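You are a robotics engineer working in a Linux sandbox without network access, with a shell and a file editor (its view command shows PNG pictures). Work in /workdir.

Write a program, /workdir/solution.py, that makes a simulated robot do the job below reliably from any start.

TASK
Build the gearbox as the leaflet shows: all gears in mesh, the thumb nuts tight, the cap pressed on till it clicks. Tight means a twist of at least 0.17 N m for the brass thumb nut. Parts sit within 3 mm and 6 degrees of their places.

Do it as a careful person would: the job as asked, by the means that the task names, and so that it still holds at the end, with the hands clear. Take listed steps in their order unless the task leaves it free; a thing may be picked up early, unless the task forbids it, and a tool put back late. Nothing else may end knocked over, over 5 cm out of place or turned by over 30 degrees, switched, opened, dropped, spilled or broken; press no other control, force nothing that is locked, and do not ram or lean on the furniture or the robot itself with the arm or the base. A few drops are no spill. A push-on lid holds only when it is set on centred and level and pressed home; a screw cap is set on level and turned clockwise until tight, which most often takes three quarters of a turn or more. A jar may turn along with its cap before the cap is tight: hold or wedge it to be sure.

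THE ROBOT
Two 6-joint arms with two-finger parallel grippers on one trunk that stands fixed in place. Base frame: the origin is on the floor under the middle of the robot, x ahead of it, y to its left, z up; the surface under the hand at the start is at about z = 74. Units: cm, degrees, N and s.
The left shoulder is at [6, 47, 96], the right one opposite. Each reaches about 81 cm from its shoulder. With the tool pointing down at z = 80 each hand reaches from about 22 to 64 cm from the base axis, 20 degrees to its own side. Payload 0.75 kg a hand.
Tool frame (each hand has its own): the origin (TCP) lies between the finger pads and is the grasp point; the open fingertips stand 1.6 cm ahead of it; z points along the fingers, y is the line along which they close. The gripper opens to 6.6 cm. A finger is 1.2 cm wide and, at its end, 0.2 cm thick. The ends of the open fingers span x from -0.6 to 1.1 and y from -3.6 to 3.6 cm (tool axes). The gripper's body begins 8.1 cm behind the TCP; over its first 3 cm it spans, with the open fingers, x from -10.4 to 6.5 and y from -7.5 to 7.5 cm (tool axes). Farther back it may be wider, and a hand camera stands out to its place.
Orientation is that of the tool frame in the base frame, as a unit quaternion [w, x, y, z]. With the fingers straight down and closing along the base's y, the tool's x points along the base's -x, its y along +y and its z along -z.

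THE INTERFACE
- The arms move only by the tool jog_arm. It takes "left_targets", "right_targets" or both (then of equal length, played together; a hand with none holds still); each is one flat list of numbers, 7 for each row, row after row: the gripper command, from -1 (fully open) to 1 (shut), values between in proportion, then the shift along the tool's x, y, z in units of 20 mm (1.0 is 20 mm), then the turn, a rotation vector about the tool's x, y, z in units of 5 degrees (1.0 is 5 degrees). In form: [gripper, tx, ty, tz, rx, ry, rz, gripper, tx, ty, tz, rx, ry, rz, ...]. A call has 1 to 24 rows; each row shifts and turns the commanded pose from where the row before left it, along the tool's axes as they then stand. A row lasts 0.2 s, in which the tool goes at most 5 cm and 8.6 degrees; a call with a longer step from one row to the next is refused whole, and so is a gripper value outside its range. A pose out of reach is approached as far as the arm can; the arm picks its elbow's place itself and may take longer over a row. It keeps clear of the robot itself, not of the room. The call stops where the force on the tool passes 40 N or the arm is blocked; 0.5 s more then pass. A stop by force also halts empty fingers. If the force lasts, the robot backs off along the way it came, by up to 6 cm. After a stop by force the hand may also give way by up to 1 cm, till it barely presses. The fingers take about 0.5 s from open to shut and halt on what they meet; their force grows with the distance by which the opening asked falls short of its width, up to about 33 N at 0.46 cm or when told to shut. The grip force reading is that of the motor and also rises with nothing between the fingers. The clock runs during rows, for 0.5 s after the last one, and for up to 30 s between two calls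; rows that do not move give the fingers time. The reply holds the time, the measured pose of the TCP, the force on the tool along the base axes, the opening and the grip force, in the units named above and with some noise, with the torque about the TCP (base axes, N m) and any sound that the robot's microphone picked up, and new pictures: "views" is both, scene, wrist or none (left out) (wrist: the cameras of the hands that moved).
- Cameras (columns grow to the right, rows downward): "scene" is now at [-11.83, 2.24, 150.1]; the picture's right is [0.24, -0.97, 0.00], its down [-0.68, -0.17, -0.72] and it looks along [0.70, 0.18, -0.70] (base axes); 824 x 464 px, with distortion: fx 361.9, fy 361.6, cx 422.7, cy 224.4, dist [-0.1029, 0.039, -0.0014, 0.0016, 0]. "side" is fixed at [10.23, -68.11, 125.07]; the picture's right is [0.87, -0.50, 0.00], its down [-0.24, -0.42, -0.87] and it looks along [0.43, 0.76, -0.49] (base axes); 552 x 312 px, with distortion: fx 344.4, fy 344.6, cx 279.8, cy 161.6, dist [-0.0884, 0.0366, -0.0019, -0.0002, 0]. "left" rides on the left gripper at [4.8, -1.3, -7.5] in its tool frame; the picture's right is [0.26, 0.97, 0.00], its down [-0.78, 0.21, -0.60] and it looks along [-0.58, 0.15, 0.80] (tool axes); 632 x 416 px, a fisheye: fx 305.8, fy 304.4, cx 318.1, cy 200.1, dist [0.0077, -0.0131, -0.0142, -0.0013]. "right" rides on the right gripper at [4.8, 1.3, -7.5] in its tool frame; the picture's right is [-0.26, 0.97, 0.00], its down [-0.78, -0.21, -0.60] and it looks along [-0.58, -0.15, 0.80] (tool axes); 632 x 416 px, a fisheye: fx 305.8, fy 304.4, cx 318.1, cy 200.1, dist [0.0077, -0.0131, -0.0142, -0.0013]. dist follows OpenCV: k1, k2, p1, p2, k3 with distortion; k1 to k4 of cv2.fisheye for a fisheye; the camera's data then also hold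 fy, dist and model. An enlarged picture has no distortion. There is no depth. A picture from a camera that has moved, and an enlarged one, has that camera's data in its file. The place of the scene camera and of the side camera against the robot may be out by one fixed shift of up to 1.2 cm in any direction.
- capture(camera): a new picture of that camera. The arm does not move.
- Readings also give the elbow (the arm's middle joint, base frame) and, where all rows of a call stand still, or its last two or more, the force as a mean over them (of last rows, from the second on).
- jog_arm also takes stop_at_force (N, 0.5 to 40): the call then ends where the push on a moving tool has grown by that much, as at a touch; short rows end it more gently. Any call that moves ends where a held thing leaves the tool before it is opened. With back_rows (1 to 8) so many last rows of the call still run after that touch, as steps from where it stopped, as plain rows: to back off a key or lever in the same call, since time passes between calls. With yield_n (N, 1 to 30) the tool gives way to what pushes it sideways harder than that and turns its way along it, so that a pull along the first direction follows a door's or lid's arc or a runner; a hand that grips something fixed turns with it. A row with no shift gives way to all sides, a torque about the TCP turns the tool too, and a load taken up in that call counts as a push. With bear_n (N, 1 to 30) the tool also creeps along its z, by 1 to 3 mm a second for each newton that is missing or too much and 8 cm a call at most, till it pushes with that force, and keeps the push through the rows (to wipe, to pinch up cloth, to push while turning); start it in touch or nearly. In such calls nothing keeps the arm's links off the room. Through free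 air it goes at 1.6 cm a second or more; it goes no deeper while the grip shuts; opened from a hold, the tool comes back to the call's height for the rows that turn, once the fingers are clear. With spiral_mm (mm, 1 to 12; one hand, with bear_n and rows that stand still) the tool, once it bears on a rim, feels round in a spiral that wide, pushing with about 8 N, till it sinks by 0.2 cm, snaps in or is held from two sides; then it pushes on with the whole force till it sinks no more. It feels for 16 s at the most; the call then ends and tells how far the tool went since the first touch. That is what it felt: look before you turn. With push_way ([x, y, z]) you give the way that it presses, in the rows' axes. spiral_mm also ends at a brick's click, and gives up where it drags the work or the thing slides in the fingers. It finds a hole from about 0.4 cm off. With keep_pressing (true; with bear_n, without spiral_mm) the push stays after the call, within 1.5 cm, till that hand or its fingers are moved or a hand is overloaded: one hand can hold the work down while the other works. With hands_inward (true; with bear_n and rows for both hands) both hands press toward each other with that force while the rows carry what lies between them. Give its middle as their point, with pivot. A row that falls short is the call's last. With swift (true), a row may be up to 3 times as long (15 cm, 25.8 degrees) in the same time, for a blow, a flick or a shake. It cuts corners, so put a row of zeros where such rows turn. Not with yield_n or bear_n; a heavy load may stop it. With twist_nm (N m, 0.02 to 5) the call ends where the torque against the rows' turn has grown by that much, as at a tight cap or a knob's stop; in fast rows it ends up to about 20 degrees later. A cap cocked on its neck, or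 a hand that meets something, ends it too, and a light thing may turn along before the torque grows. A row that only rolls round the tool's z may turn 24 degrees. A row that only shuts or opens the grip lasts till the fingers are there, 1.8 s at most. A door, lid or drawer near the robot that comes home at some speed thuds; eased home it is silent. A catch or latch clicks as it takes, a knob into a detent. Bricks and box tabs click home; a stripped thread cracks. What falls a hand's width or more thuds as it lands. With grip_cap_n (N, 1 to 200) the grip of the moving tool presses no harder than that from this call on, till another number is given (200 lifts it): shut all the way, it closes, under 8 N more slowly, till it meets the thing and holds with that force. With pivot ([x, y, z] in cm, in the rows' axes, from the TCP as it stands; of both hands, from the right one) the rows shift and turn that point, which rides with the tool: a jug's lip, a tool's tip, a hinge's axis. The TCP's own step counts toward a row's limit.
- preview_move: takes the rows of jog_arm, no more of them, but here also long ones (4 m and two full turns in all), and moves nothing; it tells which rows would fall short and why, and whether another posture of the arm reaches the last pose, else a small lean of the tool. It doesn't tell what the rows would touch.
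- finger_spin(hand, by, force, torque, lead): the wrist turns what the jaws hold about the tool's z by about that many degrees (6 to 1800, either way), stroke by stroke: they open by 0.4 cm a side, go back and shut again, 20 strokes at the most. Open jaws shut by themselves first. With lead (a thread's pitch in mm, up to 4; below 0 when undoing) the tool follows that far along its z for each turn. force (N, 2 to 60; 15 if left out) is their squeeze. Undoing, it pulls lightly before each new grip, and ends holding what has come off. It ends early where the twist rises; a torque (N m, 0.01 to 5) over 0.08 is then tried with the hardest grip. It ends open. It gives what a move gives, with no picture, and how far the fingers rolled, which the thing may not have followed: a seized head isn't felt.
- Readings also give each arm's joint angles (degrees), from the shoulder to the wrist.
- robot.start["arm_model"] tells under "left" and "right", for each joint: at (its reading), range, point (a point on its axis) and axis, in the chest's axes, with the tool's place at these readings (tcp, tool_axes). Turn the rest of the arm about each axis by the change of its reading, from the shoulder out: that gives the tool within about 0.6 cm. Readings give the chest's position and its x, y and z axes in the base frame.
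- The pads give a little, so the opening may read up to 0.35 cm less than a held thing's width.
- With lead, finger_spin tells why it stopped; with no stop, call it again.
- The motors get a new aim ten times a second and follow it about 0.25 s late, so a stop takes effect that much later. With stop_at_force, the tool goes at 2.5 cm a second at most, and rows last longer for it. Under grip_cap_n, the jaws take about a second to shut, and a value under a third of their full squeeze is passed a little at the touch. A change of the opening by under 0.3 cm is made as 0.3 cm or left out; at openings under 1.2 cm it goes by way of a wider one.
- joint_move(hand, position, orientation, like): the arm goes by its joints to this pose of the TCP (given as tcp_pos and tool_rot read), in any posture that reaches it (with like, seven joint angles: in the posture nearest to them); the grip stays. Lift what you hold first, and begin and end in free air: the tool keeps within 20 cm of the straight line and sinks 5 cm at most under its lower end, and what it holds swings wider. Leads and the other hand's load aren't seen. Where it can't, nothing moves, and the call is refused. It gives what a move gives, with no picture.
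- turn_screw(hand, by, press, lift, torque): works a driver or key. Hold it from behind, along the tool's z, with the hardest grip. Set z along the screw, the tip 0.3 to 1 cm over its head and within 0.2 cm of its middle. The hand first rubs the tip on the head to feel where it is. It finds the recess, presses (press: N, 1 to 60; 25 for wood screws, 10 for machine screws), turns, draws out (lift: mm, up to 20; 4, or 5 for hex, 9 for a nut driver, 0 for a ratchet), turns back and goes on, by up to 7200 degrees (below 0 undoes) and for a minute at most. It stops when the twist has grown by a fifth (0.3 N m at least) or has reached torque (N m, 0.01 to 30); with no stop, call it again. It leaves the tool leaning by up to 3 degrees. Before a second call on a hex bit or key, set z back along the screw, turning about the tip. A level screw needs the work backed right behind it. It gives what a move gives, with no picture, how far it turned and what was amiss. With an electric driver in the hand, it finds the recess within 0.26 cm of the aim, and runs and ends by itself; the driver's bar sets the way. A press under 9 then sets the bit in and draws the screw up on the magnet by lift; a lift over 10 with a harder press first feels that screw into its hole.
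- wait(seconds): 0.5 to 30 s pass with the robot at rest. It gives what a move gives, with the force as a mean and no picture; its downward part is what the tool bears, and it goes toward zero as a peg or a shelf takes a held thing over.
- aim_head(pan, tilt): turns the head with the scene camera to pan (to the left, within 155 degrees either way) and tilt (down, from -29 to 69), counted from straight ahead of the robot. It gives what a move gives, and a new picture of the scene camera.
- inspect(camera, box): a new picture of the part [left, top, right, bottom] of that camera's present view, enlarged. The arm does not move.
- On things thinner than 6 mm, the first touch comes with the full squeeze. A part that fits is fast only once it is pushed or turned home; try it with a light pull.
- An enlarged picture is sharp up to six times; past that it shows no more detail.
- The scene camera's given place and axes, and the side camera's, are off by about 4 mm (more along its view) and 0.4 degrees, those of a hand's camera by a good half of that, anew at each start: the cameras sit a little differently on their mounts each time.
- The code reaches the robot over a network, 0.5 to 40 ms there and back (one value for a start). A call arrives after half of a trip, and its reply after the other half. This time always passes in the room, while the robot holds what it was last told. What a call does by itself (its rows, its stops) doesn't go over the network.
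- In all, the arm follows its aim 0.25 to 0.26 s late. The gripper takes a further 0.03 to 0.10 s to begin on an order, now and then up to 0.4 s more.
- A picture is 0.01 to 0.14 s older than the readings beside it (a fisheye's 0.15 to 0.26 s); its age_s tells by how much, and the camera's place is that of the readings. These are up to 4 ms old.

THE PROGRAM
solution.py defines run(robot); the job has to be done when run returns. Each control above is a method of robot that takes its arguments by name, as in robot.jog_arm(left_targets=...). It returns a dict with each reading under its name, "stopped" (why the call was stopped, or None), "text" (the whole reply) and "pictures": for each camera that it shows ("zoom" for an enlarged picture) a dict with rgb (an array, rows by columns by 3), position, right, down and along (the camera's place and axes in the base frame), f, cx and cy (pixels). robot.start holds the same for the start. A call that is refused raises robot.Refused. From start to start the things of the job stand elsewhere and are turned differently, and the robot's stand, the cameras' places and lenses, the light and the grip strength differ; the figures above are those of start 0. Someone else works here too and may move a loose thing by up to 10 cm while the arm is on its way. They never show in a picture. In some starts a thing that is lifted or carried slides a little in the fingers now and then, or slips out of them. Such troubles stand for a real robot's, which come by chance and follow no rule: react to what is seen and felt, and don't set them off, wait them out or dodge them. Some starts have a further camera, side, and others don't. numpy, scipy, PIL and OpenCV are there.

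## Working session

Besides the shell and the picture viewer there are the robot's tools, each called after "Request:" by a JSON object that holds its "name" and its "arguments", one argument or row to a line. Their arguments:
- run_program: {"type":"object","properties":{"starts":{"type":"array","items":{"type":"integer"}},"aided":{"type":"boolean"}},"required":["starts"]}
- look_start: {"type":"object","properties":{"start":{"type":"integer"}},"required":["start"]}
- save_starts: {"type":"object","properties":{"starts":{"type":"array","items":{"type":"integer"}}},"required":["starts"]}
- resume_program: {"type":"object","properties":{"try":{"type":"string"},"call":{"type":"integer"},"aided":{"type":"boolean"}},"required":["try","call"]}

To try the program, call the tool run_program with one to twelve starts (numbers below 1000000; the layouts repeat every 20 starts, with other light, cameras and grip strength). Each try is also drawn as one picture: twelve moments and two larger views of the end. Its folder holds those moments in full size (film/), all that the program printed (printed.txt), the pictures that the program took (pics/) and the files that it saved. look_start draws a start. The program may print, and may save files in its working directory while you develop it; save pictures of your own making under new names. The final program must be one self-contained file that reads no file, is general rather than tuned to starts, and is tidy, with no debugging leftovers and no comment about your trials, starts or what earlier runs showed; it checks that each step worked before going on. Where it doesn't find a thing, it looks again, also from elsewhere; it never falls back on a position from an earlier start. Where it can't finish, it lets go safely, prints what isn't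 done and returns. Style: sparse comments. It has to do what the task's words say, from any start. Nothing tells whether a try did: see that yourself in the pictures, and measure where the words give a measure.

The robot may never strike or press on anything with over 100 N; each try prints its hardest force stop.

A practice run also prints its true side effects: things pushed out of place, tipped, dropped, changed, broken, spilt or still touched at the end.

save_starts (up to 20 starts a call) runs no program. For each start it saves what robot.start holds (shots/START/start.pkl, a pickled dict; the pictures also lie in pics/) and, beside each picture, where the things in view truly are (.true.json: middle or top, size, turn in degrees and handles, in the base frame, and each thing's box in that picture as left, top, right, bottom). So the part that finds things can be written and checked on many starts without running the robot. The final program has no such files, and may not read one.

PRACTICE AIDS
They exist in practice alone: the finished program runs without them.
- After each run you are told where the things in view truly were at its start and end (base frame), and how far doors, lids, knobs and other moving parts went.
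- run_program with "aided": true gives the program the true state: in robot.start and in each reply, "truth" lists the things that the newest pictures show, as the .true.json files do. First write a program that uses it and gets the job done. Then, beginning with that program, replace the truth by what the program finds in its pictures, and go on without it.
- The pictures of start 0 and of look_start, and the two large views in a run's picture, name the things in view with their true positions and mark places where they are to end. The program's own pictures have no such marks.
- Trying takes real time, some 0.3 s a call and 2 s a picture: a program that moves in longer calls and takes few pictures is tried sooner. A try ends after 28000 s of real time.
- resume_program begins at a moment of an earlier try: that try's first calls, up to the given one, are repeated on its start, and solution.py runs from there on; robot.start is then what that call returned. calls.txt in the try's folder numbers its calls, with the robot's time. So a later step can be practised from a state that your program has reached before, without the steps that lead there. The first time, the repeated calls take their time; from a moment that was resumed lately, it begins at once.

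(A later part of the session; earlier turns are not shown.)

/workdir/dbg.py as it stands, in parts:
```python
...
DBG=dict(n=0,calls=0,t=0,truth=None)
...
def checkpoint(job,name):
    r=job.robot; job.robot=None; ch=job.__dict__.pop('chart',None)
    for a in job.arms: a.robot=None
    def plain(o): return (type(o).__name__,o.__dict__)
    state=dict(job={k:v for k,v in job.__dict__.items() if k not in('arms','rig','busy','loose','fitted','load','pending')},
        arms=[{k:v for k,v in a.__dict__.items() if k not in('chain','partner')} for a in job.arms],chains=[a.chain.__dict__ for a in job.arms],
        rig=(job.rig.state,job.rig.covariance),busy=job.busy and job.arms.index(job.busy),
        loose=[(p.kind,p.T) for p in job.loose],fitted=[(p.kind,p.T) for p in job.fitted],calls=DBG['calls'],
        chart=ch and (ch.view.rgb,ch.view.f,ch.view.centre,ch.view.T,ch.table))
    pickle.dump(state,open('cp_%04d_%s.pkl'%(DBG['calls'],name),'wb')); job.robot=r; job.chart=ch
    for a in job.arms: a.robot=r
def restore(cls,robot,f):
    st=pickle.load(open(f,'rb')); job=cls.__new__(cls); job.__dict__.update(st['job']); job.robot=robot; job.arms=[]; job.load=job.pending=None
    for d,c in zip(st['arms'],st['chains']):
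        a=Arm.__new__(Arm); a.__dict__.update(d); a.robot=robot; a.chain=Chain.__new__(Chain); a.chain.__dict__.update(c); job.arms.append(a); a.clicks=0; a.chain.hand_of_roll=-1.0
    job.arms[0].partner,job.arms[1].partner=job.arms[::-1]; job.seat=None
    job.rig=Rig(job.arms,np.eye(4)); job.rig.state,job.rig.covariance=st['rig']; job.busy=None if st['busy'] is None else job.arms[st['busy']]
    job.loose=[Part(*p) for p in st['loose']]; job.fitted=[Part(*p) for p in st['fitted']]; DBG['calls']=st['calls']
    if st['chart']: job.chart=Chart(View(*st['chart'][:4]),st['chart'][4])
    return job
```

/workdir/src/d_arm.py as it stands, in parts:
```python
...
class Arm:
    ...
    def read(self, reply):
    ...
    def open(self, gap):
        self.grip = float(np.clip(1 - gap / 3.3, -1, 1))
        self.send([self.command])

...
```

Request:
{"name": "run_program", "arguments": {
  "starts": [162,165,166,167,168,169,170,171,172,174,175,178],
  "aided": true
}}

```text
start 162: the program crashed; ended at 171 s after 158 calls; force stops 0; side effects: none; picture: runs/041_start162/film.png
truly, at the start (base frame, cm): gearbox base middle [50.5, 3.9, 76.9], turned -90.0 degrees; skate bearing middle [29.7, -7.0, 75.5], turned -91.0 degrees; skate bearing middle [29.7, -12.4, 75.5], turned -91.0 degrees; skate bearing middle [29.6, -17.8, 75.5], turned -91.0 degrees; skate bearing middle [29.5, -23.2, 75.5], turned -91.0 degrees; ring gear middle [52.6, 22.8, 74.6], turned -77.0 degrees; planet gear middle [35.9, 27.5, 75.1], turned -89.0 degrees; planet gear middle [31.9, 13.0, 75.1], turned -108.0 degrees; planet gear middle [37.6, 5.2, 75.1], turned -151.0 degrees; sun gear middle [39.5, 20.3, 77.6], turned -107.0 degrees; three-armed cover middle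 [49.5, -16.6, 75.1], turned 175.0 degrees; hand crank middle [38.8, -3.1, 75.7], turned -74.0 degrees; brass thumb nut middle [39.7, -11.6, 74.8], turned -21.0 degrees; brass thumb nut middle [60.7, -23.6, 74.8], turned 109.0 degrees; brass thumb nut middle [38.2, -23.0, 74.8], turned -137.0 degrees; shaft cap middle [61.5, -15.1, 74.7], turned 53.0 degrees
truly, at the end (base frame, cm): gearbox base middle [39.4, 0.9, 76.9], turned -84.0 degrees; skate bearing middle [29.7, -7.0, 75.5], turned -91.0 degrees; skate bearing middle [29.7, -12.4, 75.5], turned -91.0 degrees; skate bearing middle [29.6, -17.8, 75.5], turned -91.0 degrees; skate bearing middle [29.5, -23.2, 75.5], turned -91.0 degrees; ring gear middle [52.6, 22.8, 74.6], turned -77.0 degrees; planet gear middle [35.9, 27.5, 75.1], turned -89.0 degrees; planet gear middle [31.9, 13.0, 75.1], turned -108.0 degrees; planet gear middle [30.3, 20.7, 75.1], turned -152.0 degrees; sun gear middle [39.5, 20.3, 77.6], turned -107.0 degrees; three-armed cover middle [49.5, -16.6, 75.1], turned 175.0 degrees; hand crank middle [28.4, 2.6, 75.7], turned -88.0 degrees; brass thumb nut middle [39.7, -11.6, 74.8], turned -21.0 degrees; brass thumb nut middle [60.7, -23.6, 74.8], turned 109.0 degrees; brass thumb nut middle [38.2, -23.0, 74.8], turned -137.0 degrees; shaft cap middle [61.5, -15.1, 74.7], turned 53.0 degrees
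Traceback (most recent call last):
  File "solution.py", line 1825, in run
    job.build()
    ~~~~~~~~~^^
  File "solution.py", line 1816, in build
    checkpoint(self, 'base')  #dbg
    ~~~~~~~~~~^^^^^^^^^^^^^^
  File "solution.py", line 1873, in checkpoint
    pickle.dump(state,open('cp_%04d_%s.pkl'%(DBG['calls'],name),'wb')); job.robot=r; job.chart=ch
    ~~~~~~~~~~~^^^^^^^^^^^^^^^^^^^^^^^^^^^^^^^^^^^^^^^^^^^^^^^^^^^^^^^
_pickle.PicklingError: Can't pickle <class '<run_path>.Arm'>: import of module '<run_path>' failed

During handling of the above exception, another exception occurred:

Traceback (most recent call last):
  File "solution.py", line 1891, in run
    try: _run(robot)
         ~~~~^^^^^^^
  File "solution.py", line 1831, in run
    job.withdraw()
    ~~~~~~~~~~~~^^
  File "solution.py", line 1352, in withdraw
    arm.jump(self.rest_pose(arm))
    ~~~~~~~~^^^^^^^^^^^^^^^^^^^^^
  File "solution.py", line 664, in jump
    self.read(self.robot.joint_move(hand=self.side, position=T[:3, 3].tolist(), orientation=[w, x, y, z],
              ^^^^^^^^^^^^^^^^^^^^^
AttributeError: 'NoneType' object has no attribute 'joint_move'

start 165: the program crashed; ended at 114 s after 99 calls; force stops 0; side effects: none; picture: runs/041_start165/film.png
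truly, at the start (base frame, cm): gearbox base middle [46.5, 4.8, 76.9], turned -79.0 degrees; skate bearing middle [28.3, 2.7, 75.5], turned -100.0 degrees; skate bearing middle [27.3, -2.6, 75.5], turned -100.0 degrees; skate bearing middle [26.4, -7.9, 75.5], turned -100.0 degrees; skate bearing middle [25.4, -13.2, 75.5], turned -100.0 degrees; ring gear middle [49.1, 29.8, 74.6], turned 5.0 degrees; planet gear middle [27.0, 32.9, 75.1], turned -46.0 degrees; planet gear middle [26.5, 25.7, 75.1], turned -102.0 degrees; planet gear middle [26.7, 18.5, 75.1], turned -90.0 degrees; sun gear middle [35.4, 31.1, 77.6], turned 40.0 degrees; three-armed cover middle [43.0, -15.1, 75.1], turned 26.0 degrees; hand crank middle [34.3, 17.7, 75.7], turned -92.0 degrees; brass thumb nut middle [52.5, 18.7, 74.8], turned -65.0 degrees; brass thumb nut middle [28.8, 9.0, 74.8], turned 90.0 degrees; brass thumb nut middle [34.0, 10.5, 74.8], turned -117.0 degrees; shaft cap middle [54.3, -9.7, 74.7], turned 152.0 degrees
truly, at the end (base frame, cm): gearbox base middle [38.6, 1.2, 76.9], turned -81.0 degrees; skate bearing middle [28.3, 2.7, 75.5], turned -100.0 degrees; skate bearing middle [27.3, -2.6, 75.5], turned -100.0 degrees; skate bearing middle [26.4, -7.9, 75.5], turned -100.0 degrees; skate bearing middle [25.4, -13.2, 75.5], turned -100.0 degrees; ring gear middle [49.1, 29.8, 74.6], turned 5.0 degrees; planet gear middle [27.0, 32.9, 75.1], turned -46.0 degrees; planet gear middle [26.5, 25.7, 75.1], turned -102.0 degrees; planet gear middle [26.7, 18.5, 75.1], turned -90.0 degrees; sun gear middle [35.4, 31.1, 77.6], turned 40.0 degrees; three-armed cover middle [43.0, -15.1, 75.1], turned 26.0 degrees; hand crank middle [34.3, 17.7, 75.7], turned -92.0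 degrees; brass thumb nut middle [52.5, 18.7, 74.8], turned -65.0 degrees; brass thumb nut middle [28.8, 9.0, 74.8], turned 90.0 degrees; brass thumb nut middle [41.2, 18.2, 74.8], turned -86.0 degrees; shaft cap middle [54.3, -9.7, 74.7], turned 152.0 degrees
Traceback (most recent call last):
  File "solution.py", line 1825, in run
    job.build()
    ~~~~~~~~~^^
  File "solution.py", line 1816, in build
    checkpoint(self, 'base')  #dbg
    ~~~~~~~~~~^^^^^^^^^^^^^^
  File "solution.py", line 1873, in checkpoint
    pickle.dump(state,open('cp_%04d_%s.pkl'%(DBG['calls'],name),'wb')); job.robot=r; job.chart=ch
    ~~~~~~~~~~~^^^^^^^^^^^^^^^^^^^^^^^^^^^^^^^^^^^^^^^^^^^^^^^^^^^^^^^
_pickle.PicklingError: Can't pickle <class '<run_path>.Arm'>: import of module '<run_path>' failed

During handling of the above exception, another exception occurred:

Traceback (most recent call last):
  File "solution.py", line 1891, in run
    try: _run(robot)
         ~~~~^^^^^^^
  File "solution.py", line 1831, in run
    job.withdraw()
    ~~~~~~~~~~~~^^
  File "solution.py", line 1352, in withdraw
    arm.jump(self.rest_pose(arm))
    ~~~~~~~~^^^^^^^^^^^^^^^^^^^^^
  File "solution.py", line 664, in jump
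    self.read(self.robot.joint_move(hand=self.side, position=T[:3, 3].tolist(), orientation=[w, x, y, z],
              ^^^^^^^^^^^^^^^^^^^^^
AttributeError: 'NoneType' object has no attribute 'joint_move'

start 166: the program crashed; ended at 169 s after 152 calls; force stops 0; side effects: none; picture: runs/041_start166/film.png
truly, at the start (base frame, cm): gearbox base middle [51.8, -8.2, 76.9], turned -94.0 degrees; skate bearing middle [30.0, -19.7, 75.5], turned -89.0 degrees; skate bearing middle [30.1, -25.1, 75.5], turned -89.0 degrees; skate bearing middle [30.2, -30.5, 75.5], turned -89.0 degrees; skate bearing middle [30.3, -35.9, 75.5], turned -89.0 degrees; ring gear middle [51.3, 10.7, 74.6], turned -81.0 degrees; planet gear middle [47.2, 23.2, 75.1], turned 77.0 degrees; planet gear middle [31.6, -7.0, 75.1], turned 20.0 degrees; planet gear middle [38.6, -10.8, 75.1], turned 159.0 degrees; sun gear middle [31.6, 14.3, 77.6], turned 126.0 degrees; three-armed cover middle [51.3, -29.6, 75.1], turned -94.0 degrees; hand crank middle [38.3, 2.3, 75.7], turned 52.0 degrees; brass thumb nut middle [40.2, -37.5, 74.8], turned -148.0 degrees; brass thumb nut middle [60.4, -22.8, 74.8], turned -109.0 degrees; brass thumb nut middle [37.6, -30.1, 74.8], turned 60.0 degrees; shaft cap middle [37.4, -19.5, 74.7], turned -9.0 degrees
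truly, at the end (base frame, cm): gearbox base middle [35.3, -0.7, 76.9], turned -107.0 degrees; skate bearing middle [30.0, -19.7, 75.5], turned -89.0 degrees; skate bearing middle [30.1, -25.1, 75.5], turned -89.0 degrees; skate bearing middle [30.2, -30.5, 75.5], turned -89.0 degrees; skate bearing middle [30.3, -35.9, 75.5], turned -89.0 degrees; ring gear middle [51.3, 10.7, 74.6], turned -81.0 degrees; planet gear middle [47.2, 23.2, 75.1], turned 77.0 degrees; planet gear middle [47.9, -36.9, 75.1], turned -25.0 degrees; planet gear middle [36.8, -24.7, 75.1], turned 145.0 degrees; sun gear middle [31.6, 14.3, 77.6], turned 126.0 degrees; three-armed cover middle [51.3, -29.6, 75.1], turned -94.0 degrees; hand crank middle [44.5, -22.9, 75.7], turned 35.0 degrees; brass thumb nut middle [40.2, -37.5, 74.8], turned -148.0 degrees; brass thumb nut middle [60.4, -22.8, 74.8], turned -109.0 degrees; brass thumb nut middle [37.6, -30.1, 74.8], turned 60.0 degrees; shaft cap middle [37.4, -19.5, 74.7], turned -9.0 degrees
Traceback (most recent call last):
  File "solution.py", line 1825, in run
    job.build()
    ~~~~~~~~~^^
  File "solution.py", line 1816, in build
    checkpoint(self, 'base')  #dbg
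    ~~~~~~~~~~^^^^^^^^^^^^^^
  File "solution.py", line 1873, in checkpoint
    pickle.dump(state,open('cp_%04d_%s.pkl'%(DBG['calls'],name),'wb')); job.robot=r; job.chart=ch
    ~~~~~~~~~~~^^^^^^^^^^^^^^^^^^^^^^^^^^^^^^^^^^^^^^^^^^^^^^^^^^^^^^^
_pickle.PicklingError: Can't pickle <class '<run_path>.Arm'>: import of module '<run_path>' failed

During handling of the above exception, another exception occurred:

Traceback (most recent call last):
  File "solution.py", line 1891, in run
    try: _run(robot)
         ~~~~^^^^^^^
  File "solution.py", line 1831, in run
    job.withdraw()
    ~~~~~~~~~~~~^^
  File "solution.py", line 1352, in withdraw
    arm.jump(self.rest_pose(arm))
    ~~~~~~~~^^^^^^^^^^^^^^^^^^^^^
  File "solution.py", line 664, in jump
    self.read(self.robot.joint_move(hand=self.side, position=T[:3, 3].tolist(), orientation=[w, x, y, z],
              ^^^^^^^^^^^^^^^^^^^^^
AttributeError: 'NoneType' object has no attribute 'joint_move'

start 167: the program crashed; ended at 168 s after 147 calls; force stops 0; side effects: none; picture: runs/041_start167/film.png
truly, at the start (base frame, cm): gearbox base middle [51.4, -8.8, 76.9], turned -94.0 degrees; skate bearing middle [38.7, -25.4, 75.5], turned -110.0 degrees; skate bearing middle [36.8, -30.5, 75.5], turned -110.0 degrees; skate bearing middle [35.0, -35.5, 75.5], turned -110.0 degrees; skate bearing middle [33.1, -40.6, 75.5], turned -110.0 degrees; ring gear middle [52.4, 14.4, 74.6], turned 69.0 degrees; planet gear middle [31.2, 12.1, 75.1], turned -68.0 degrees; planet gear middle [37.7, 13.8, 75.1], turned 89.0 degrees; planet gear middle [31.9, -4.3, 75.1], turned -88.0 degrees; sun gear middle [31.9, -15.1, 77.6], turned 45.0 degrees; three-armed cover middle [49.5, -28.1,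 75.1], turned 94.0 degrees; hand crank middle [38.3, -5.4, 75.7], turned -87.0 degrees; brass thumb nut middle [57.2, -41.1, 74.8], turned 70.0 degrees; brass thumb nut middle [60.7, -33.2, 74.8], turned -57.0 degrees; brass thumb nut middle [59.9, -25.1, 74.8], turned -31.0 degrees; shaft cap middle [30.2, 2.5, 74.7], turned 9.0 degrees
truly, at the end (base frame, cm): gearbox base middle [36.0, -0.2, 76.9], turned -96.0 degrees; skate bearing middle [38.7, -25.4, 75.5], turned -110.0 degrees; skate bearing middle [36.8, -30.5, 75.5], turned -110.0 degrees; skate bearing middle [35.0, -35.5, 75.5], turned -110.0 degrees; skate bearing middle [33.1, -40.6, 75.5], turned -110.0 degrees; ring gear middle [52.4, 14.4, 74.6], turned 69.0 degrees; planet gear middle [31.2, 12.1, 75.1], turned -68.0 degrees; planet gear middle [37.7, 13.8, 75.1], turned 89.0 degrees; planet gear middle [42.6, -40.0, 75.1], turned -120.0 degrees; sun gear middle [31.9, -15.1, 77.6], turned 45.0 degrees; three-armed cover middle [49.5, -28.1, 75.1], turned 94.0 degrees; hand crank middle [30.7, -23.8, 75.7], turned -129.0 degrees; brass thumb nut middle [57.2, -41.1, 74.8], turned 70.0 degrees; brass thumb nut middle [60.7, -33.2, 74.8], turned -57.0 degrees; brass thumb nut middle [59.9, -25.1, 74.8], turned -31.0 degrees; shaft cap middle [37.5, -18.9, 74.7], turned -5.0 degrees
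Traceback (most recent call last):
  File "solution.py", line 1825, in run
    job.build()
    ~~~~~~~~~^^
  File "solution.py", line 1816, in build
    checkpoint(self, 'base')  #dbg
    ~~~~~~~~~~^^^^^^^^^^^^^^
  File "solution.py", line 1873, in checkpoint
    pickle.dump(state,open('cp_%04d_%s.pkl'%(DBG['calls'],name),'wb')); job.robot=r; job.chart=ch
    ~~~~~~~~~~~^^^^^^^^^^^^^^^^^^^^^^^^^^^^^^^^^^^^^^^^^^^^^^^^^^^^^^^
_pickle.PicklingError: Can't pickle <class '<run_path>.Arm'>: import of module '<run_path>' failed

During handling of the above exception, another exception occurred:

Traceback (most recent call last):
  File "solution.py", line 1891, in run
    try: _run(robot)
         ~~~~^^^^^^^
  File "solution.py", line 1831, in run
    job.withdraw()
    ~~~~~~~~~~~~^^
  File "solution.py", line 1352, in withdraw
    arm.jump(self.rest_pose(arm))
    ~~~~~~~~^^^^^^^^^^^^^^^^^^^^^
  File "solution.py", line 664, in jump
    self.read(self.robot.joint_move(hand=self.side, position=T[:3, 3].tolist(), orientation=[w, x, y, z],
              ^^^^^^^^^^^^^^^^^^^^^
AttributeError: 'NoneType' object has no attribute 'joint_move'

start 168: the program crashed; ended at 275 s after 257 calls; force stops 0; side effects: none; picture: runs/041_start168/film.png
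truly, at the start (base frame, cm): gearbox base middle [57.5, 2.4, 76.9], turned -82.0 degrees; skate bearing middle [37.7, -7.1, 75.5], turned -84.0 degrees; skate bearing middle [38.2, -12.5, 75.5], turned -84.0 degrees; skate bearing middle [38.8, -17.9, 75.5], turned -84.0 degrees; skate bearing middle [39.3, -23.2, 75.5], turned -84.0 degrees; ring gear middle [55.7, 24.2, 74.6], turned 95.0 degrees; planet gear middle [35.4, 22.5, 75.1], turned 8.0 degrees; planet gear middle [38.0, 13.5, 75.1], turned 58.0 degrees; planet gear middle [37.7, 5.2, 75.1], turned 74.0 degrees; sun gear middle [44.2, 23.3, 77.6], turned -9.0 degrees; three-armed cover middle [55.3, -16.7, 75.1], turned 92.0 degrees; hand crank middle [44.4, 14.0, 75.7], turned -91.0 degrees; brass thumb nut middle [40.6, -28.7, 74.8], turned 85.0 degrees; brass thumb nut middle [44.2, -14.5, 74.8], turned -169.0 degrees; brass thumb nut middle [45.8, 3.5, 74.8], turned 37.0 degrees; shaft cap middle [65.7, 17.0, 74.7], turned 92.0 degrees
truly, at the end (base frame, cm): gearbox base middle [37.5, 4.7, 76.9], turned -76.0 degrees; skate bearing middle [37.7, -7.1, 75.5], turned -84.0 degrees; skate bearing middle [38.2, -12.5, 75.5], turned -84.0 degrees; skate bearing middle [38.8, -17.9, 75.5], turned -84.0 degrees; skate bearing middle [39.3, -23.2, 75.5], turned -84.0 degrees; ring gear middle [55.7, 24.2, 74.6], turned 95.0 degrees; planet gear middle [35.4, 22.5, 75.1], turned 8.0 degrees; planet gear middle [49.4, 16.6, 75.1], turned 73.0 degrees; planet gear middle [40.4, 19.0, 75.1], turned 74.0 degrees; sun gear middle [44.2, 23.3, 77.6], turned -9.0 degrees; three-armed cover middle [55.3, -16.7, 75.1], turned 92.0 degrees; hand crank middle [43.2, 29.9, 75.7], turned -165.0 degrees; brass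 thumb nut middle [40.6, -28.7, 74.8], turned 85.0 degrees; brass thumb nut middle [44.2, -14.5, 74.8], turned -169.0 degrees; brass thumb nut middle [33.5, 17.6, 74.8], turned -11.0 degrees; shaft cap middle [65.7, 17.0, 74.7], turned 92.0 degrees
setback: the fingers do not get down
Traceback (most recent call last):
  File "solution.py", line 1825, in run
    job.build()
    ~~~~~~~~~^^
  File "solution.py", line 1816, in build
    checkpoint(self, 'base')  #dbg
    ~~~~~~~~~~^^^^^^^^^^^^^^
  File "solution.py", line 1873, in checkpoint
    pickle.dump(state,open('cp_%04d_%s.pkl'%(DBG['calls'],name),'wb')); job.robot=r; job.chart=ch
    ~~~~~~~~~~~^^^^^^^^^^^^^^^^^^^^^^^^^^^^^^^^^^^^^^^^^^^^^^^^^^^^^^^
_pickle.PicklingError: Can't pickle <class '<run_path>.Arm'>: import of module '<run_path>' failed

During handling of the above exception, another exception occurred:

Traceback (most recent call last):
  File "solution.py", line 1891, in run
    try: _run(robot)
         ~~~~^^^^^^^
  File "solution.py", line 1831, in run
    job.withdraw()
    ~~~~~~~~~~~~^^
  File "solution.py", line 1352, in withdraw
    arm.jump(self.rest_pose(arm))
    ~~~~~~~~^^^^^^^^^^^^^^^^^^^^^
  File "solution.py", line 664, in jump
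    self.read(self.robot.joint_move(hand=self.side, position=T[:3, 3].tolist(), orientation=[w, x, y, z],
              ^^^^^^^^^^^^^^^^^^^^^
AttributeError: 'NoneType' object has no attribute 'joint_move'

start 169: the program crashed; ended at 118 s after 107 calls; force stops 0; side effects: none; picture: runs/041_start169/film.png
truly, at the start (base frame, cm): gearbox base middle [47.4, 7.0, 76.9], turned -78.0 degrees; skate bearing middle [27.1, -5.1, 75.5], turned -83.0 degrees; skate bearing middle [27.7, -10.5, 75.5], turned -83.0 degrees; skate bearing middle [28.4, -15.9, 75.5], turned -83.0 degrees; skate bearing middle [29.0, -21.2, 75.5], turned -83.0 degrees; ring gear middle [47.5, 27.1, 74.6], turned -82.0 degrees; planet gear middle [31.4, 21.5, 75.1], turned -82.0 degrees; planet gear middle [34.7, 9.3, 75.1], turned -177.0 degrees; planet gear middle [27.3, 1.3, 75.1], turned -41.0 degrees; sun gear middle [26.5, 33.8, 77.6], turned -148.0 degrees; three-armed cover middle [51.1, -14.9, 75.1], turned -85.0 degrees; hand crank middle [34.4, 33.9, 75.7], turned 178.0 degrees; brass thumb nut middle [42.0, -23.4, 74.8], turned -127.0 degrees; brass thumb nut middle [35.4, 15.1, 74.8], turned 81.0 degrees; brass thumb nut middle [34.7, -14.2, 74.8], turned -129.0 degrees; shaft cap middle [30.6, 14.6, 74.7], turned 58.0 degrees
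truly, at the end (base frame, cm): gearbox base middle [38.3, 0.5, 76.9], turned -78.0 degrees; skate bearing middle [27.1, -5.1, 75.5], turned -83.0 degrees; skate bearing middle [27.7, -10.5, 75.5], turned -83.0 degrees; skate bearing middle [28.4, -15.9, 75.5], turned -83.0 degrees; skate bearing middle [29.0, -21.2, 75.5], turned -83.0 degrees; ring gear middle [47.5, 27.1, 74.6], turned -82.0 degrees; planet gear middle [31.4, 21.5, 75.1], turned -82.0 degrees; planet gear middle [27.7, 9.3, 75.1], turned -177.0 degrees; planet gear middle [27.3, 1.3, 75.1], turned -41.0 degrees; sun gear middle [26.5, 33.8, 77.6], turned -148.0 degrees; three-armed cover middle [51.1, -14.9, 75.1], turned -85.0 degrees; hand crank middle [34.4, 33.9, 75.7], turned 178.0 degrees; brass thumb nut middle [42.0, -23.4, 74.8], turned -127.0 degrees; brass thumb nut middle [35.4, 15.1, 74.8], turned 81.0 degrees; brass thumb nut middle [34.7, -14.2, 74.8], turned -129.0 degrees; shaft cap middle [30.6, 14.6, 74.7], turned 58.0 degrees
Traceback (most recent call last):
  File "solution.py", line 1825, in run
    job.build()
    ~~~~~~~~~^^
  File "solution.py", line 1816, in build
    checkpoint(self, 'base')  #dbg
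    ~~~~~~~~~~^^^^^^^^^^^^^^
  File "solution.py", line 1873, in checkpoint
    pickle.dump(state,open('cp_%04d_%s.pkl'%(DBG['calls'],name),'wb')); job.robot=r; job.chart=ch
    ~~~~~~~~~~~^^^^^^^^^^^^^^^^^^^^^^^^^^^^^^^^^^^^^^^^^^^^^^^^^^^^^^^
_pickle.PicklingError: Can't pickle <class '<run_path>.Arm'>: import of module '<run_path>' failed

During handling of the above exception, another exception occurred:

Traceback (most recent call last):
  File "solution.py", line 1891, in run
    try: _run(robot)
         ~~~~^^^^^^^
  File "solution.py", line 1831, in run
    job.withdraw()
    ~~~~~~~~~~~~^^
  File "solution.py", line 1352, in withdraw
    arm.jump(self.rest_pose(arm))
    ~~~~~~~~^^^^^^^^^^^^^^^^^^^^^
  File "solution.py", line 664, in jump
    self.read(self.robot.joint_move(hand=self.side, position=T[:3, 3].tolist(), orientation=[w, x, y, z],
              ^^^^^^^^^^^^^^^^^^^^^
AttributeError: 'NoneType' object has no attribute 'joint_move'

start 170: the program crashed; ended at 236 s after 209 calls; force stops 0; side effects: none; picture: runs/041_start170/film.png
truly, at the start (base frame, cm): gearbox base middle [53.5, 5.3, 76.9], turned -92.0 degrees; skate bearing middle [30.6, -10.7, 75.5], turned -89.0 degrees; skate bearing middle [30.7, -16.1, 75.5], turned -89.0 degrees; skate bearing middle [30.8, -21.5, 75.5], turned -89.0 degrees; skate bearing middle [30.9, -26.9, 75.5], turned -89.0 degrees; ring gear middle [54.2, 23.9, 74.6], turned -101.0 degrees; planet gear middle [41.2, 13.1, 75.1], turned 170.0 degrees; planet gear middle [32.2, 25.1, 75.1], turned -100.0 degrees; planet gear middle [37.4, -9.7, 75.1], turned 82.0 degrees; sun gear middle [33.7, 18.2, 77.6], turned 81.0 degrees; three-armed cover middle [50.4, -13.2, 75.1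], turned -91.0 degrees; hand crank middle [40.1, -1.6, 75.7], turned 13.0 degrees; brass thumb nut middle [30.1, -4.7, 74.8], turned 26.0 degrees; brass thumb nut middle [45.5, -28.5, 74.8], turned -102.0 degrees; brass thumb nut middle [41.6, -20.0, 74.8], turned -65.0 degrees; shaft cap middle [35.1, 9.2, 74.7], turned 37.0 degrees
truly, at the end (base frame, cm): gearbox base middle [34.5, 2.3, 76.9], turned -84.0 degrees; skate bearing middle [30.6, -10.7, 75.5], turned -89.0 degrees; skate bearing middle [30.7, -16.1, 75.5], turned -89.0 degrees; skate bearing middle [30.8, -21.5, 75.5], turned -89.0 degrees; skate bearing middle [30.9, -26.9, 75.5], turned -89.0 degrees; ring gear middle [54.2, 23.9, 74.6], turned -101.0 degrees; planet gear middle [41.9, 19.1, 75.1], turned 170.0 degrees; planet gear middle [32.2, 25.1, 75.1], turned -100.0 degrees; planet gear middle [37.4, -9.7, 75.1], turned 82.0 degrees; sun gear middle [33.7, 18.2, 77.6], turned 81.0 degrees; three-armed cover middle [50.4, -13.2, 75.1], turned -91.0 degrees; hand crank middle [50.1, -22.7, 75.7], turned -3.0 degrees; brass thumb nut middle [39.1, -26.7, 74.8], turned -4.0 degrees; brass thumb nut middle [45.5, -28.5, 74.8], turned -102.0 degrees; brass thumb nut middle [41.6, -20.0, 74.8], turned -65.0 degrees; shaft cap middle [27.8, 14.2, 74.7], turned 21.0 degrees
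Traceback (most recent call last):
  File "solution.py", line 1825, in run
    job.build()
    ~~~~~~~~~^^
  File "solution.py", line 1816, in build
    checkpoint(self, 'base')  #dbg
    ~~~~~~~~~~^^^^^^^^^^^^^^
  File "solution.py", line 1873, in checkpoint
    pickle.dump(state,open('cp_%04d_%s.pkl'%(DBG['calls'],name),'wb')); job.robot=r; job.chart=ch
    ~~~~~~~~~~~^^^^^^^^^^^^^^^^^^^^^^^^^^^^^^^^^^^^^^^^^^^^^^^^^^^^^^^
_pickle.PicklingError: Can't pickle <class '<run_path>.Arm'>: import of module '<run_path>' failed

During handling of the above exception, another exception occurred:

Traceback (most recent call last):
  File "solution.py", line 1891, in run
    try: _run(robot)
         ~~~~^^^^^^^
  File "solution.py", line 1831, in run
    job.withdraw()
    ~~~~~~~~~~~~^^
  File "solution.py", line 1352, in withdraw
    arm.jump(self.rest_pose(arm))
    ~~~~~~~~^^^^^^^^^^^^^^^^^^^^^
  File "solution.py", line 664, in jump
    self.read(self.robot.joint_move(hand=self.side, position=T[:3, 3].tolist(), orientation=[w, x, y, z],
              ^^^^^^^^^^^^^^^^^^^^^
AttributeError: 'NoneType' object has no attribute 'joint_move'

start 171: the program crashed; ended at 312 s after 275 calls; force stops 0; side effects: none; picture: runs/041_start171/film.png
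truly, at the start (base frame, cm): gearbox base middle [56.5, 0.7, 76.9], turned -94.0 degrees; skate bearing middle [34.6, -12.8, 75.5], turned -91.0 degrees; skate bearing middle [34.5, -18.2, 75.5], turned -91.0 degrees; skate bearing middle [34.4, -23.5, 75.5], turned -91.0 degrees; skate bearing middle [34.2, -28.9, 75.5], turned -91.0 degrees; ring gear middle [52.3, 22.1, 74.6], turned 163.0 degrees; planet gear middle [39.0, 21.8, 75.1], turned 102.0 degrees; planet gear middle [36.8, 15.4, 75.1], turned -85.0 degrees; planet gear middle [36.5, 5.8, 75.1], turned 114.0 degrees; sun gear middle [43.9, -3.5, 77.6], turned -130.0 degrees; three-armed cover middle [57.4, -18.9, 75.1], turned 74.0 degrees; hand crank middle [44.6, 7.1, 75.7], turned -90.0 degrees; brass thumb nut middle [46.5, -18.3, 74.8], turned 101.0 degrees; brass thumb nut middle [44.8, -26.3, 74.8], turned -71.0 degrees; brass thumb nut middle [42.5, -32.0, 74.8], turned -160.0 degrees; shaft cap middle [37.0, -5.5, 74.7], turned -79.0 degrees
truly, at the end (base frame, cm): gearbox base middle [39.3, 1.1, 76.9], turned -95.0 degrees; skate bearing middle [34.6, -12.8, 75.5], turned -91.0 degrees; skate bearing middle [34.5, -18.2, 75.5], turned -91.0 degrees; skate bearing middle [34.4, -23.5, 75.5], turned -91.0 degrees; skate bearing middle [34.2, -28.9, 75.5], turned -91.0 degrees; ring gear middle [52.3, 22.1, 74.6], turned 163.0 degrees; planet gear middle [39.0, 21.8, 75.1], turned 102.0 degrees; planet gear middle [34.4, 15.8, 75.1], turned -93.0 degrees; planet gear middle [52.5, -30.2, 75.1], turned 98.0 degrees; sun gear middle [42.4, -13.0, 77.6], turned -129.0 degrees; three-armed cover middle [57.4, -18.9, 75.1], turned 74.0 degrees; hand crank middle [45.5, 13.9, 75.7], turned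 -29.0 degrees; brass thumb nut middle [46.5, -18.3, 74.8], turned 101.0 degrees; brass thumb nut middle [44.8, -26.3, 74.8], turned -71.0 degrees; brass thumb nut middle [42.5, -32.0, 74.8], turned -160.0 degrees; shaft cap middle [41.3, -21.1, 74.7], turned -108.0 degrees
setback: the fingers missed
Traceback (most recent call last):
  File "solution.py", line 1825, in run
    job.build()
    ~~~~~~~~~^^
  File "solution.py", line 1816, in build
    checkpoint(self, 'base')  #dbg
    ~~~~~~~~~~^^^^^^^^^^^^^^
  File "solution.py", line 1873, in checkpoint
    pickle.dump(state,open('cp_%04d_%s.pkl'%(DBG['calls'],name),'wb')); job.robot=r; job.chart=ch
    ~~~~~~~~~~~^^^^^^^^^^^^^^^^^^^^^^^^^^^^^^^^^^^^^^^^^^^^^^^^^^^^^^^
_pickle.PicklingError: Can't pickle <class '<run_path>.Arm'>: import of module '<run_path>' failed

During handling of the above exception, another exception occurred:

Traceback (most recent call last):
  File "solution.py", line 1891, in run
    try: _run(robot)
         ~~~~^^^^^^^
  File "solution.py", line 1831, in run
    job.withdraw()
    ~~~~~~~~~~~~^^
  File "solution.py", line 1352, in withdraw
    arm.jump(self.rest_pose(arm))
    ~~~~~~~~^^^^^^^^^^^^^^^^^^^^^
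  File "solution.py", line 664, in jump
    self.read(self.robot.joint_move(hand=self.side, position=T[:3, 3].tolist(), orientation=[w, x, y, z],
              ^^^^^^^^^^^^^^^^^^^^^
AttributeError: 'NoneType' object has no attribute 'joint_move'

start 172: the program crashed; ended at 206 s after 187 calls; force stops 0; side effects: none; picture: runs/041_start172/film.png
truly, at the start (base frame, cm): gearbox base middle [52.6, -5.2, 76.9], turned -88.0 degrees; skate bearing middle [31.8, -13.0, 75.5], turned -97.0 degrees; skate bearing middle [31.1, -18.3, 75.5], turned -97.0 degrees; skate bearing middle [30.4, -23.7, 75.5], turned -97.0 degrees; skate bearing middle [29.8, -29.0, 75.5], turned -97.0 degrees; ring gear middle [52.7, 22.8, 74.6], turned -93.0 degrees; planet gear middle [50.0, 9.2, 75.1], turned -9.0 degrees; planet gear middle [32.4, 18.9, 75.1], turned 119.0 degrees; planet gear middle [36.5, -4.6, 75.1], turned 85.0 degrees; sun gear middle [40.6, 13.0, 77.6], turned -125.0 degrees; three-armed cover middle [54.2, -28.0, 75.1], turned -3.0 degrees; hand crank middle [32.2, 5.3, 75.7], turned 131.0 degrees; brass thumb nut middle [38.1, -23.7, 74.8], turned -113.0 degrees; brass thumb nut middle [37.7, -12.1, 74.8], turned -122.0 degrees; brass thumb nut middle [44.8, -18.3, 74.8], turned 104.0 degrees; shaft cap middle [42.7, 19.5, 74.7], turned 14.0 degrees
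truly, at the end (base frame, cm): gearbox base middle [34.7, 0.2, 76.9], turned -86.0 degrees; skate bearing middle [31.8, -13.0, 75.5], turned -97.0 degrees; skate bearing middle [31.1, -18.3, 75.5], turned -97.0 degrees; skate bearing middle [30.4, -23.7, 75.5], turned -97.0 degrees; skate bearing middle [29.8, -29.0, 75.5], turned -97.0 degrees; ring gear middle [52.7, 22.8, 74.6], turned -93.0 degrees; planet gear middle [50.0, 9.2, 75.1], turned -9.0 degrees; planet gear middle [32.4, 18.9, 75.1], turned 119.0 degrees; planet gear middle [43.4, -29.2, 75.1], turned 55.0 degrees; sun gear middle [40.6, 13.0, 77.6], turned -125.0 degrees; three-armed cover middle [54.2, -28.0, 75.1], turned -3.0 degrees; hand crank middle [39.4, 24.7, 75.7], turned 178.0 degrees; brass thumb nut middle [38.1, -23.7, 74.8], turned -113.0 degrees; brass thumb nut middle [38.4, -17.2, 74.8], turned -121.0 degrees; brass thumb nut middle [44.8, -18.3, 74.8], turned 104.0 degrees; shaft cap middle [42.7, 19.5, 74.7], turned 14.0 degrees
Traceback (most recent call last):
  File "solution.py", line 1825, in run
    job.build()
    ~~~~~~~~~^^
  File "solution.py", line 1816, in build
    checkpoint(self, 'base')  #dbg
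    ~~~~~~~~~~^^^^^^^^^^^^^^
  File "solution.py", line 1873, in checkpoint
    pickle.dump(state,open('cp_%04d_%s.pkl'%(DBG['calls'],name),'wb')); job.robot=r; job.chart=ch
    ~~~~~~~~~~~^^^^^^^^^^^^^^^^^^^^^^^^^^^^^^^^^^^^^^^^^^^^^^^^^^^^^^^
_pickle.PicklingError: Can't pickle <class '<run_path>.Arm'>: import of module '<run_path>' failed

During handling of the above exception, another exception occurred:

Traceback (most recent call last):
  File "solution.py", line 1891, in run
    try: _run(robot)
         ~~~~^^^^^^^
  File "solution.py", line 1831, in run
    job.withdraw()
    ~~~~~~~~~~~~^^
  File "solution.py", line 1352, in withdraw
    arm.jump(self.rest_pose(arm))
    ~~~~~~~~^^^^^^^^^^^^^^^^^^^^^
  File "solution.py", line 664, in jump
    self.read(self.robot.joint_move(hand=self.side, position=T[:3, 3].tolist(), orientation=[w, x, y, z],
              ^^^^^^^^^^^^^^^^^^^^^
AttributeError: 'NoneType' object has no attribute 'joint_move'

start 174: the program crashed; ended at 217 s after 195 calls; force stops 0; side effects: none; picture: runs/041_start174/film.png
truly, at the start (base frame, cm): gearbox base middle [50.5, 2.4, 76.9], turned -90.0 degrees; skate bearing middle [32.0, -7.9, 75.5], turned -90.0 degrees; skate bearing middle [32.0, -13.3, 75.5], turned -90.0 degrees; skate bearing middle [32.0, -18.7, 75.5], turned -90.0 degrees; skate bearing middle [32.0, -24.1, 75.5], turned -90.0 degrees; ring gear middle [52.4, 27.5, 74.6], turned -177.0 degrees; planet gear middle [33.6, 28.9, 75.1], turned 14.0 degrees; planet gear middle [40.2, 23.1, 75.1], turned 101.0 degrees; planet gear middle [39.2, -11.5, 75.1], turned -134.0 degrees; sun gear middle [38.9, 14.1, 77.6], turned 106.0 degrees; three-armed cover middle [52.3, -20.4, 75.1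], turned 135.0 degrees; hand crank middle [33.2, 5.4, 75.7], turned 41.0 degrees; brass thumb nut middle [30.2, -3.6, 74.8], turned -178.0 degrees; brass thumb nut middle [59.6, -9.5, 74.8], turned 89.0 degrees; brass thumb nut middle [40.6, -22.1, 74.8], turned -74.0 degrees; shaft cap middle [36.9, -5.0, 74.7], turned 92.0 degrees
truly, at the end (base frame, cm): gearbox base middle [34.5, 5.4, 76.9], turned -81.0 degrees; skate bearing middle [32.0, -7.9, 75.5], turned -90.0 degrees; skate bearing middle [32.0, -13.3, 75.5], turned -90.0 degrees; skate bearing middle [32.0, -18.7, 75.5], turned -90.0 degrees; skate bearing middle [32.0, -24.1, 75.5], turned -90.0 degrees; ring gear middle [52.4, 27.5, 74.6], turned -177.0 degrees; planet gear middle [33.6, 28.9, 75.1], turned 14.0 degrees; planet gear middle [40.2, 23.1, 75.1], turned 101.0 degrees; planet gear middle [39.2, -11.5, 75.1], turned -134.0 degrees; sun gear middle [32.0, 19.8, 77.6], turned 106.0 degrees; three-armed cover middle [52.3, -20.4, 75.1], turned 135.0 degrees; hand crank middle [48.9, 16.5, 75.7], turned -21.0 degrees; brass thumb nut middle [46.9, -13.3, 74.8], turned 150.0 degrees; brass thumb nut middle [59.6, -9.5, 74.8], turned 89.0 degrees; brass thumb nut middle [40.6, -22.1, 74.8], turned -74.0 degrees; shaft cap middle [38.6, -28.3, 74.7], turned 63.0 degrees
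Traceback (most recent call last):
  File "solution.py", line 1825, in run
    job.build()
    ~~~~~~~~~^^
  File "solution.py", line 1816, in build
    checkpoint(self, 'base')  #dbg
    ~~~~~~~~~~^^^^^^^^^^^^^^
  File "solution.py", line 1873, in checkpoint
    pickle.dump(state,open('cp_%04d_%s.pkl'%(DBG['calls'],name),'wb')); job.robot=r; job.chart=ch
    ~~~~~~~~~~~^^^^^^^^^^^^^^^^^^^^^^^^^^^^^^^^^^^^^^^^^^^^^^^^^^^^^^^
_pickle.PicklingError: Can't pickle <class '<run_path>.Arm'>: import of module '<run_path>' failed

During handling of the above exception, another exception occurred:

Traceback (most recent call last):
  File "solution.py", line 1891, in run
    try: _run(robot)
         ~~~~^^^^^^^
  File "solution.py", line 1831, in run
    job.withdraw()
    ~~~~~~~~~~~~^^
  File "solution.py", line 1352, in withdraw
    arm.jump(self.rest_pose(arm))
    ~~~~~~~~^^^^^^^^^^^^^^^^^^^^^
  File "solution.py", line 664, in jump
    self.read(self.robot.joint_move(hand=self.side, position=T[:3, 3].tolist(), orientation=[w, x, y, z],
              ^^^^^^^^^^^^^^^^^^^^^
AttributeError: 'NoneType' object has no attribute 'joint_move'

start 175: the program crashed; ended at 254 s after 225 calls; force stops 0; side effects: none; picture: runs/041_start175/film.png
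truly, at the start (base frame, cm): gearbox base middle [53.3, -7.3, 76.9], turned -82.0 degrees; skate bearing middle [38.4, -21.1, 75.5], turned -117.0 degrees; skate bearing middle [35.9, -25.9, 75.5], turned -117.0 degrees; skate bearing middle [33.5, -30.7, 75.5], turned -117.0 degrees; skate bearing middle [31.0, -35.5, 75.5], turned -117.0 degrees; ring gear middle [51.3, 10.9, 74.6], turned -92.0 degrees; planet gear middle [38.5, -11.8, 75.1], turned 73.0 degrees; planet gear middle [30.5, 3.0, 75.1], turned 102.0 degrees; planet gear middle [32.1, 12.5, 75.1], turned 84.0 degrees; sun gear middle [39.2, 6.7, 77.6], turned 31.0 degrees; three-armed cover middle [52.9, -24.8, 75.1], turned 5.0 degrees; hand crank middle [55.7, 22.4, 75.7], turned 10.0 degrees; brass thumb nut middle [35.3, -2.9, 74.8], turned 33.0 degrees; brass thumb nut middle [31.2, -8.0, 74.8], turned 69.0 degrees; brass thumb nut middle [48.4, -38.2, 74.8], turned -1.0 degrees; shaft cap middle [32.3, -16.2, 74.7], turned 4.0 degrees
truly, at the end (base frame, cm): gearbox base middle [35.5, 0.2, 76.9], turned -113.0 degrees; skate bearing middle [38.4, -21.1, 75.5], turned -117.0 degrees; skate bearing middle [35.9, -25.9, 75.5], turned -117.0 degrees; skate bearing middle [33.5, -30.7, 75.5], turned -117.0 degrees; skate bearing middle [31.0, -35.5, 75.5], turned -117.0 degrees; ring gear middle [51.3, 10.9, 74.6], turned -92.0 degrees; planet gear middle [44.2, -28.0, 75.1], turned 58.0 degrees; planet gear middle [46.2, 22.0, 75.1], turned 132.0 degrees; planet gear middle [32.1, 12.5, 75.1], turned 84.0 degrees; sun gear middle [39.1, 16.9, 77.6], turned 31.0 degrees; three-armed cover middle [52.9, -24.8, 75.1], turned 5.0 degrees; hand crank middle [55.7, 22.4, 75.7], turned 10.0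 degrees; brass thumb nut middle [28.3, -22.1, 74.8], turned 18.0 degrees; brass thumb nut middle [40.4, -34.9, 74.8], turned 26.0 degrees; brass thumb nut middle [48.4, -38.2, 74.8], turned -1.0 degrees; shaft cap middle [32.3, -16.2, 74.7], turned 4.0 degrees
Traceback (most recent call last):
  File "solution.py", line 1825, in run
    job.build()
    ~~~~~~~~~^^
  File "solution.py", line 1816, in build
    checkpoint(self, 'base')  #dbg
    ~~~~~~~~~~^^^^^^^^^^^^^^
  File "solution.py", line 1873, in checkpoint
    pickle.dump(state,open('cp_%04d_%s.pkl'%(DBG['calls'],name),'wb')); job.robot=r; job.chart=ch
    ~~~~~~~~~~~^^^^^^^^^^^^^^^^^^^^^^^^^^^^^^^^^^^^^^^^^^^^^^^^^^^^^^^
_pickle.PicklingError: Can't pickle <class '<run_path>.Arm'>: import of module '<run_path>' failed

During handling of the above exception, another exception occurred:

Traceback (most recent call last):
  File "solution.py", line 1891, in run
    try: _run(robot)
         ~~~~^^^^^^^
  File "solution.py", line 1831, in run
    job.withdraw()
    ~~~~~~~~~~~~^^
  File "solution.py", line 1352, in withdraw
    arm.jump(self.rest_pose(arm))
    ~~~~~~~~^^^^^^^^^^^^^^^^^^^^^
  File "solution.py", line 664, in jump
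    self.read(self.robot.joint_move(hand=self.side, position=T[:3, 3].tolist(), orientation=[w, x, y, z],
              ^^^^^^^^^^^^^^^^^^^^^
AttributeError: 'NoneType' object has no attribute 'joint_move'

start 178: the program crashed; ended at 288 s after 262 calls; force stops 0; side effects: none; picture: runs/041_start178/film.png
truly, at the start (base frame, cm): gearbox base middle [52.2, 0.9, 76.9], turned -2.0 degrees; skate bearing middle [29.5, -2.2, 75.5], turned -82.0 degrees; skate bearing middle [30.2, -7.6, 75.5], turned -82.0 degrees; skate bearing middle [31.0, -12.9, 75.5], turned -82.0 degrees; skate bearing middle [31.7, -18.3, 75.5], turned -82.0 degrees; ring gear middle [52.0, 28.5, 74.6], turned -139.0 degrees; planet gear middle [36.6, 28.9, 75.1], turned 101.0 degrees; planet gear middle [32.8, 20.1, 75.1], turned -177.0 degrees; planet gear middle [32.6, 6.9, 75.1], turned 53.0 degrees; sun gear middle [39.2, 22.0, 77.6], turned -90.0 degrees; three-armed cover middle [52.3, -20.6, 75.1], turned -68.0 degrees; hand crank middle [39.7, 12.6, 75.7], turned -80.0 degrees; brass thumb nut middle [49.7, -9.7, 74.8], turned 4.0 degrees; brass thumb nut middle [40.1, -18.6, 74.8], turned -74.0 degrees; brass thumb nut middle [38.0, -23.9, 74.8], turned -95.0 degrees; shaft cap middle [38.5, 4.8, 74.7], turned -5.0 degrees
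truly, at the end (base frame, cm): gearbox base middle [40.9, 0.5, 76.9], turned 18.0 degrees; skate bearing middle [29.5, -2.2, 75.5], turned -82.0 degrees; skate bearing middle [30.2, -7.6, 75.5], turned -82.0 degrees; skate bearing middle [31.0, -12.9, 75.5], turned -82.0 degrees; skate bearing middle [31.7, -18.3, 75.5], turned -82.0 degrees; ring gear middle [52.0, 28.5, 74.6], turned -139.0 degrees; planet gear middle [36.6, 28.9, 75.1], turned 101.0 degrees; planet gear middle [32.8, 20.1, 75.1], turned -177.0 degrees; planet gear middle [29.4, 13.9, 75.1], turned 55.0 degrees; sun gear middle [39.2, 22.0, 77.6], turned -90.0 degrees; three-armed cover middle [52.3, -20.6, 75.1], turned -68.0 degrees; hand crank middle [45.4, 16.0, 75.7], turned -49.0 degrees; brass thumb nut middle [49.7, -9.7, 74.8], turned 4.0 degrees; brass thumb nut middle [40.1, -18.6, 74.8], turned -74.0 degrees; brass thumb nut middle [38.0, -23.9, 74.8], turned -95.0 degrees; shaft cap middle [36.4, 14.0, 74.7], turned 10.0 degrees
Traceback (most recent call last):
  File "solution.py", line 1825, in run
    job.build()
    ~~~~~~~~~^^
  File "solution.py", line 1816, in build
    checkpoint(self, 'base')  #dbg
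    ~~~~~~~~~~^^^^^^^^^^^^^^
  File "solution.py", line 1873, in checkpoint
    pickle.dump(state,open('cp_%04d_%s.pkl'%(DBG['calls'],name),'wb')); job.robot=r; job.chart=ch
    ~~~~~~~~~~~^^^^^^^^^^^^^^^^^^^^^^^^^^^^^^^^^^^^^^^^^^^^^^^^^^^^^^^
_pickle.PicklingError: Can't pickle <class '<run_path>.Arm'>: import of module '<run_path>' failed

During handling of the above exception, another exception occurred:

Traceback (most recent call last):
  File "solution.py", line 1891, in run
    try: _run(robot)
         ~~~~^^^^^^^
  File "solution.py", line 1831, in run
    job.withdraw()
    ~~~~~~~~~~~~^^
  File "solution.py", line 1352, in withdraw
    arm.jump(self.rest_pose(arm))
    ~~~~~~~~^^^^^^^^^^^^^^^^^^^^^
  File "solution.py", line 664, in jump
    self.read(self.robot.joint_move(hand=self.side, position=T[:3, 3].tolist(), orientation=[w, x, y, z],
              ^^^^^^^^^^^^^^^^^^^^^
AttributeError: 'NoneType' object has no attribute 'joint_move'
```

```bash
cd /workdir && python3 - <<'E'
s=open('dbg.py').read()
s=s.replace("'load','pending')}","'load','pending','errand','shunned')}")
s=s.replace("    pickle.dump(state,open('cp_%04d_%s.pkl'%(DBG['calls'],name),'wb')); job.robot=r; job.chart=ch","    with suppress(Exception): pickle.dump(state,open('cp_%04d_%s.pkl'%(DBG['calls'],name),'wb'))\n    job.robot=r; job.chart=ch")
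s=s.replace("job.load=job.pending=None","job.load=job.pending=job.errand=None; job.shunned=[]")
open('dbg.py','w').write(s)
E
for s in 168 171; do n=$(grep SETBACK runs/041_start$s/log.txt | head -1 | cut -d' ' -f1); awk -v a=$((n-22)) -v b=$((n+1)) '$1>=a && $1<=b' runs/041_start$s/log.txt | cut -c1-170; done
```

```text
143 149  find_base 0.76 0.76 [-0.01  0.    0.01  0.08 -0.04  0.05] [-0.01  0.    0.01  0.08 -0.04  0.05]
143 149 survey [('ring', [55.6, 24.3]), ('cover', [53.5, -16.8]), ('sun', [44.0, 23.4]), ('crank', [45.3, 30.7]), ('planet', [49.2, 16.7]), ('planet', [40.2, 19.1]), ('pl
143 149 station [(np.float64(23.7), [39.0, 5.0]), (np.float64(25.3), [38.0, 5.0]), (np.float64(27.5), [40.0, 5.0])]
143 149 DRAG 2.84 right lean 35.0 width 1.29 [-18.34   4.03   0.  ]
143 149  travel right [53.11  0.32 83.35] level 83.4
146 158  base 0.73 [-0.01 -0.02 -0.03]
147 159    line [-0.77 -3.78] 9.6
148 160    line [-1.69 -5.12] 10.2
149 161    line [-0.32 -2.39] 2.1
150 162    line [-0.45  0.78] -3.5
152 163    line [-1.14 -0.15] 10.8
153 164    line [-1.56 -0.47] 11.5
154 165    line [-1.35 -1.88] 12.5
155 165    line [-0.78 -1.56] 10.3
156 166    line [ 0.09 -0.66] 7.5
161 170  dip [-0.35  1.83  4.81]
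161 170 SETBACK the fingers do not get down
91 104  hand crank 0.64 2.42 [ 0.02 -0.   -0.02  0.03 -0.39 -0.42]
92 105    lower 0.0 [0.69 0.4  7.57] [-11.1, 9.7, 2.4]
93 106    lower 0.0 [ 1.56 -0.13  1.84] [1.6, 0.1, 8.4]
94 106    lower 0.0 [ 1.81 -0.25  1.73] [5.6, -3.7, 12.2]
95 107    lower 3.0 [ 1.78 -0.31  1.58] [5.2, -2.5, 11.9]
96 108    lower 6.0 [ 1.76 -0.29  1.58] [10.1, -7.3, 14.9]
99 111 RELAY planet [ 52. -30.] 3.43
99 111 PICK planet [36.21  5.91 74.21] cost 0.73 right lean 20.0 stretch 53.93 41.99
99 111  travel left [ 20.  40. 105.] level 80.3
100 116  travel right [36.11  5.66 81.8 ] level 81.8
103 121  spot planet 0.73 [ 0.03 -0.03 -0.05 -0.02 -0.02 -0.14]
104 122    line [-0.75 -0.92] 15.5
105 123    line [-1.51 -2.53] 15.0
106 124    line [-1.15 -2.08] 13.3
107 124    line [-0.45 -1.01] 10.7
108 125    line [-0.06 -0.29] 8.5
112 128  dip [-1.35 -2.89 -4.51]
113 129  gap 3.86 [-1.36 -2.82 -4.59]
113 129 SETBACK the fingers missed
```

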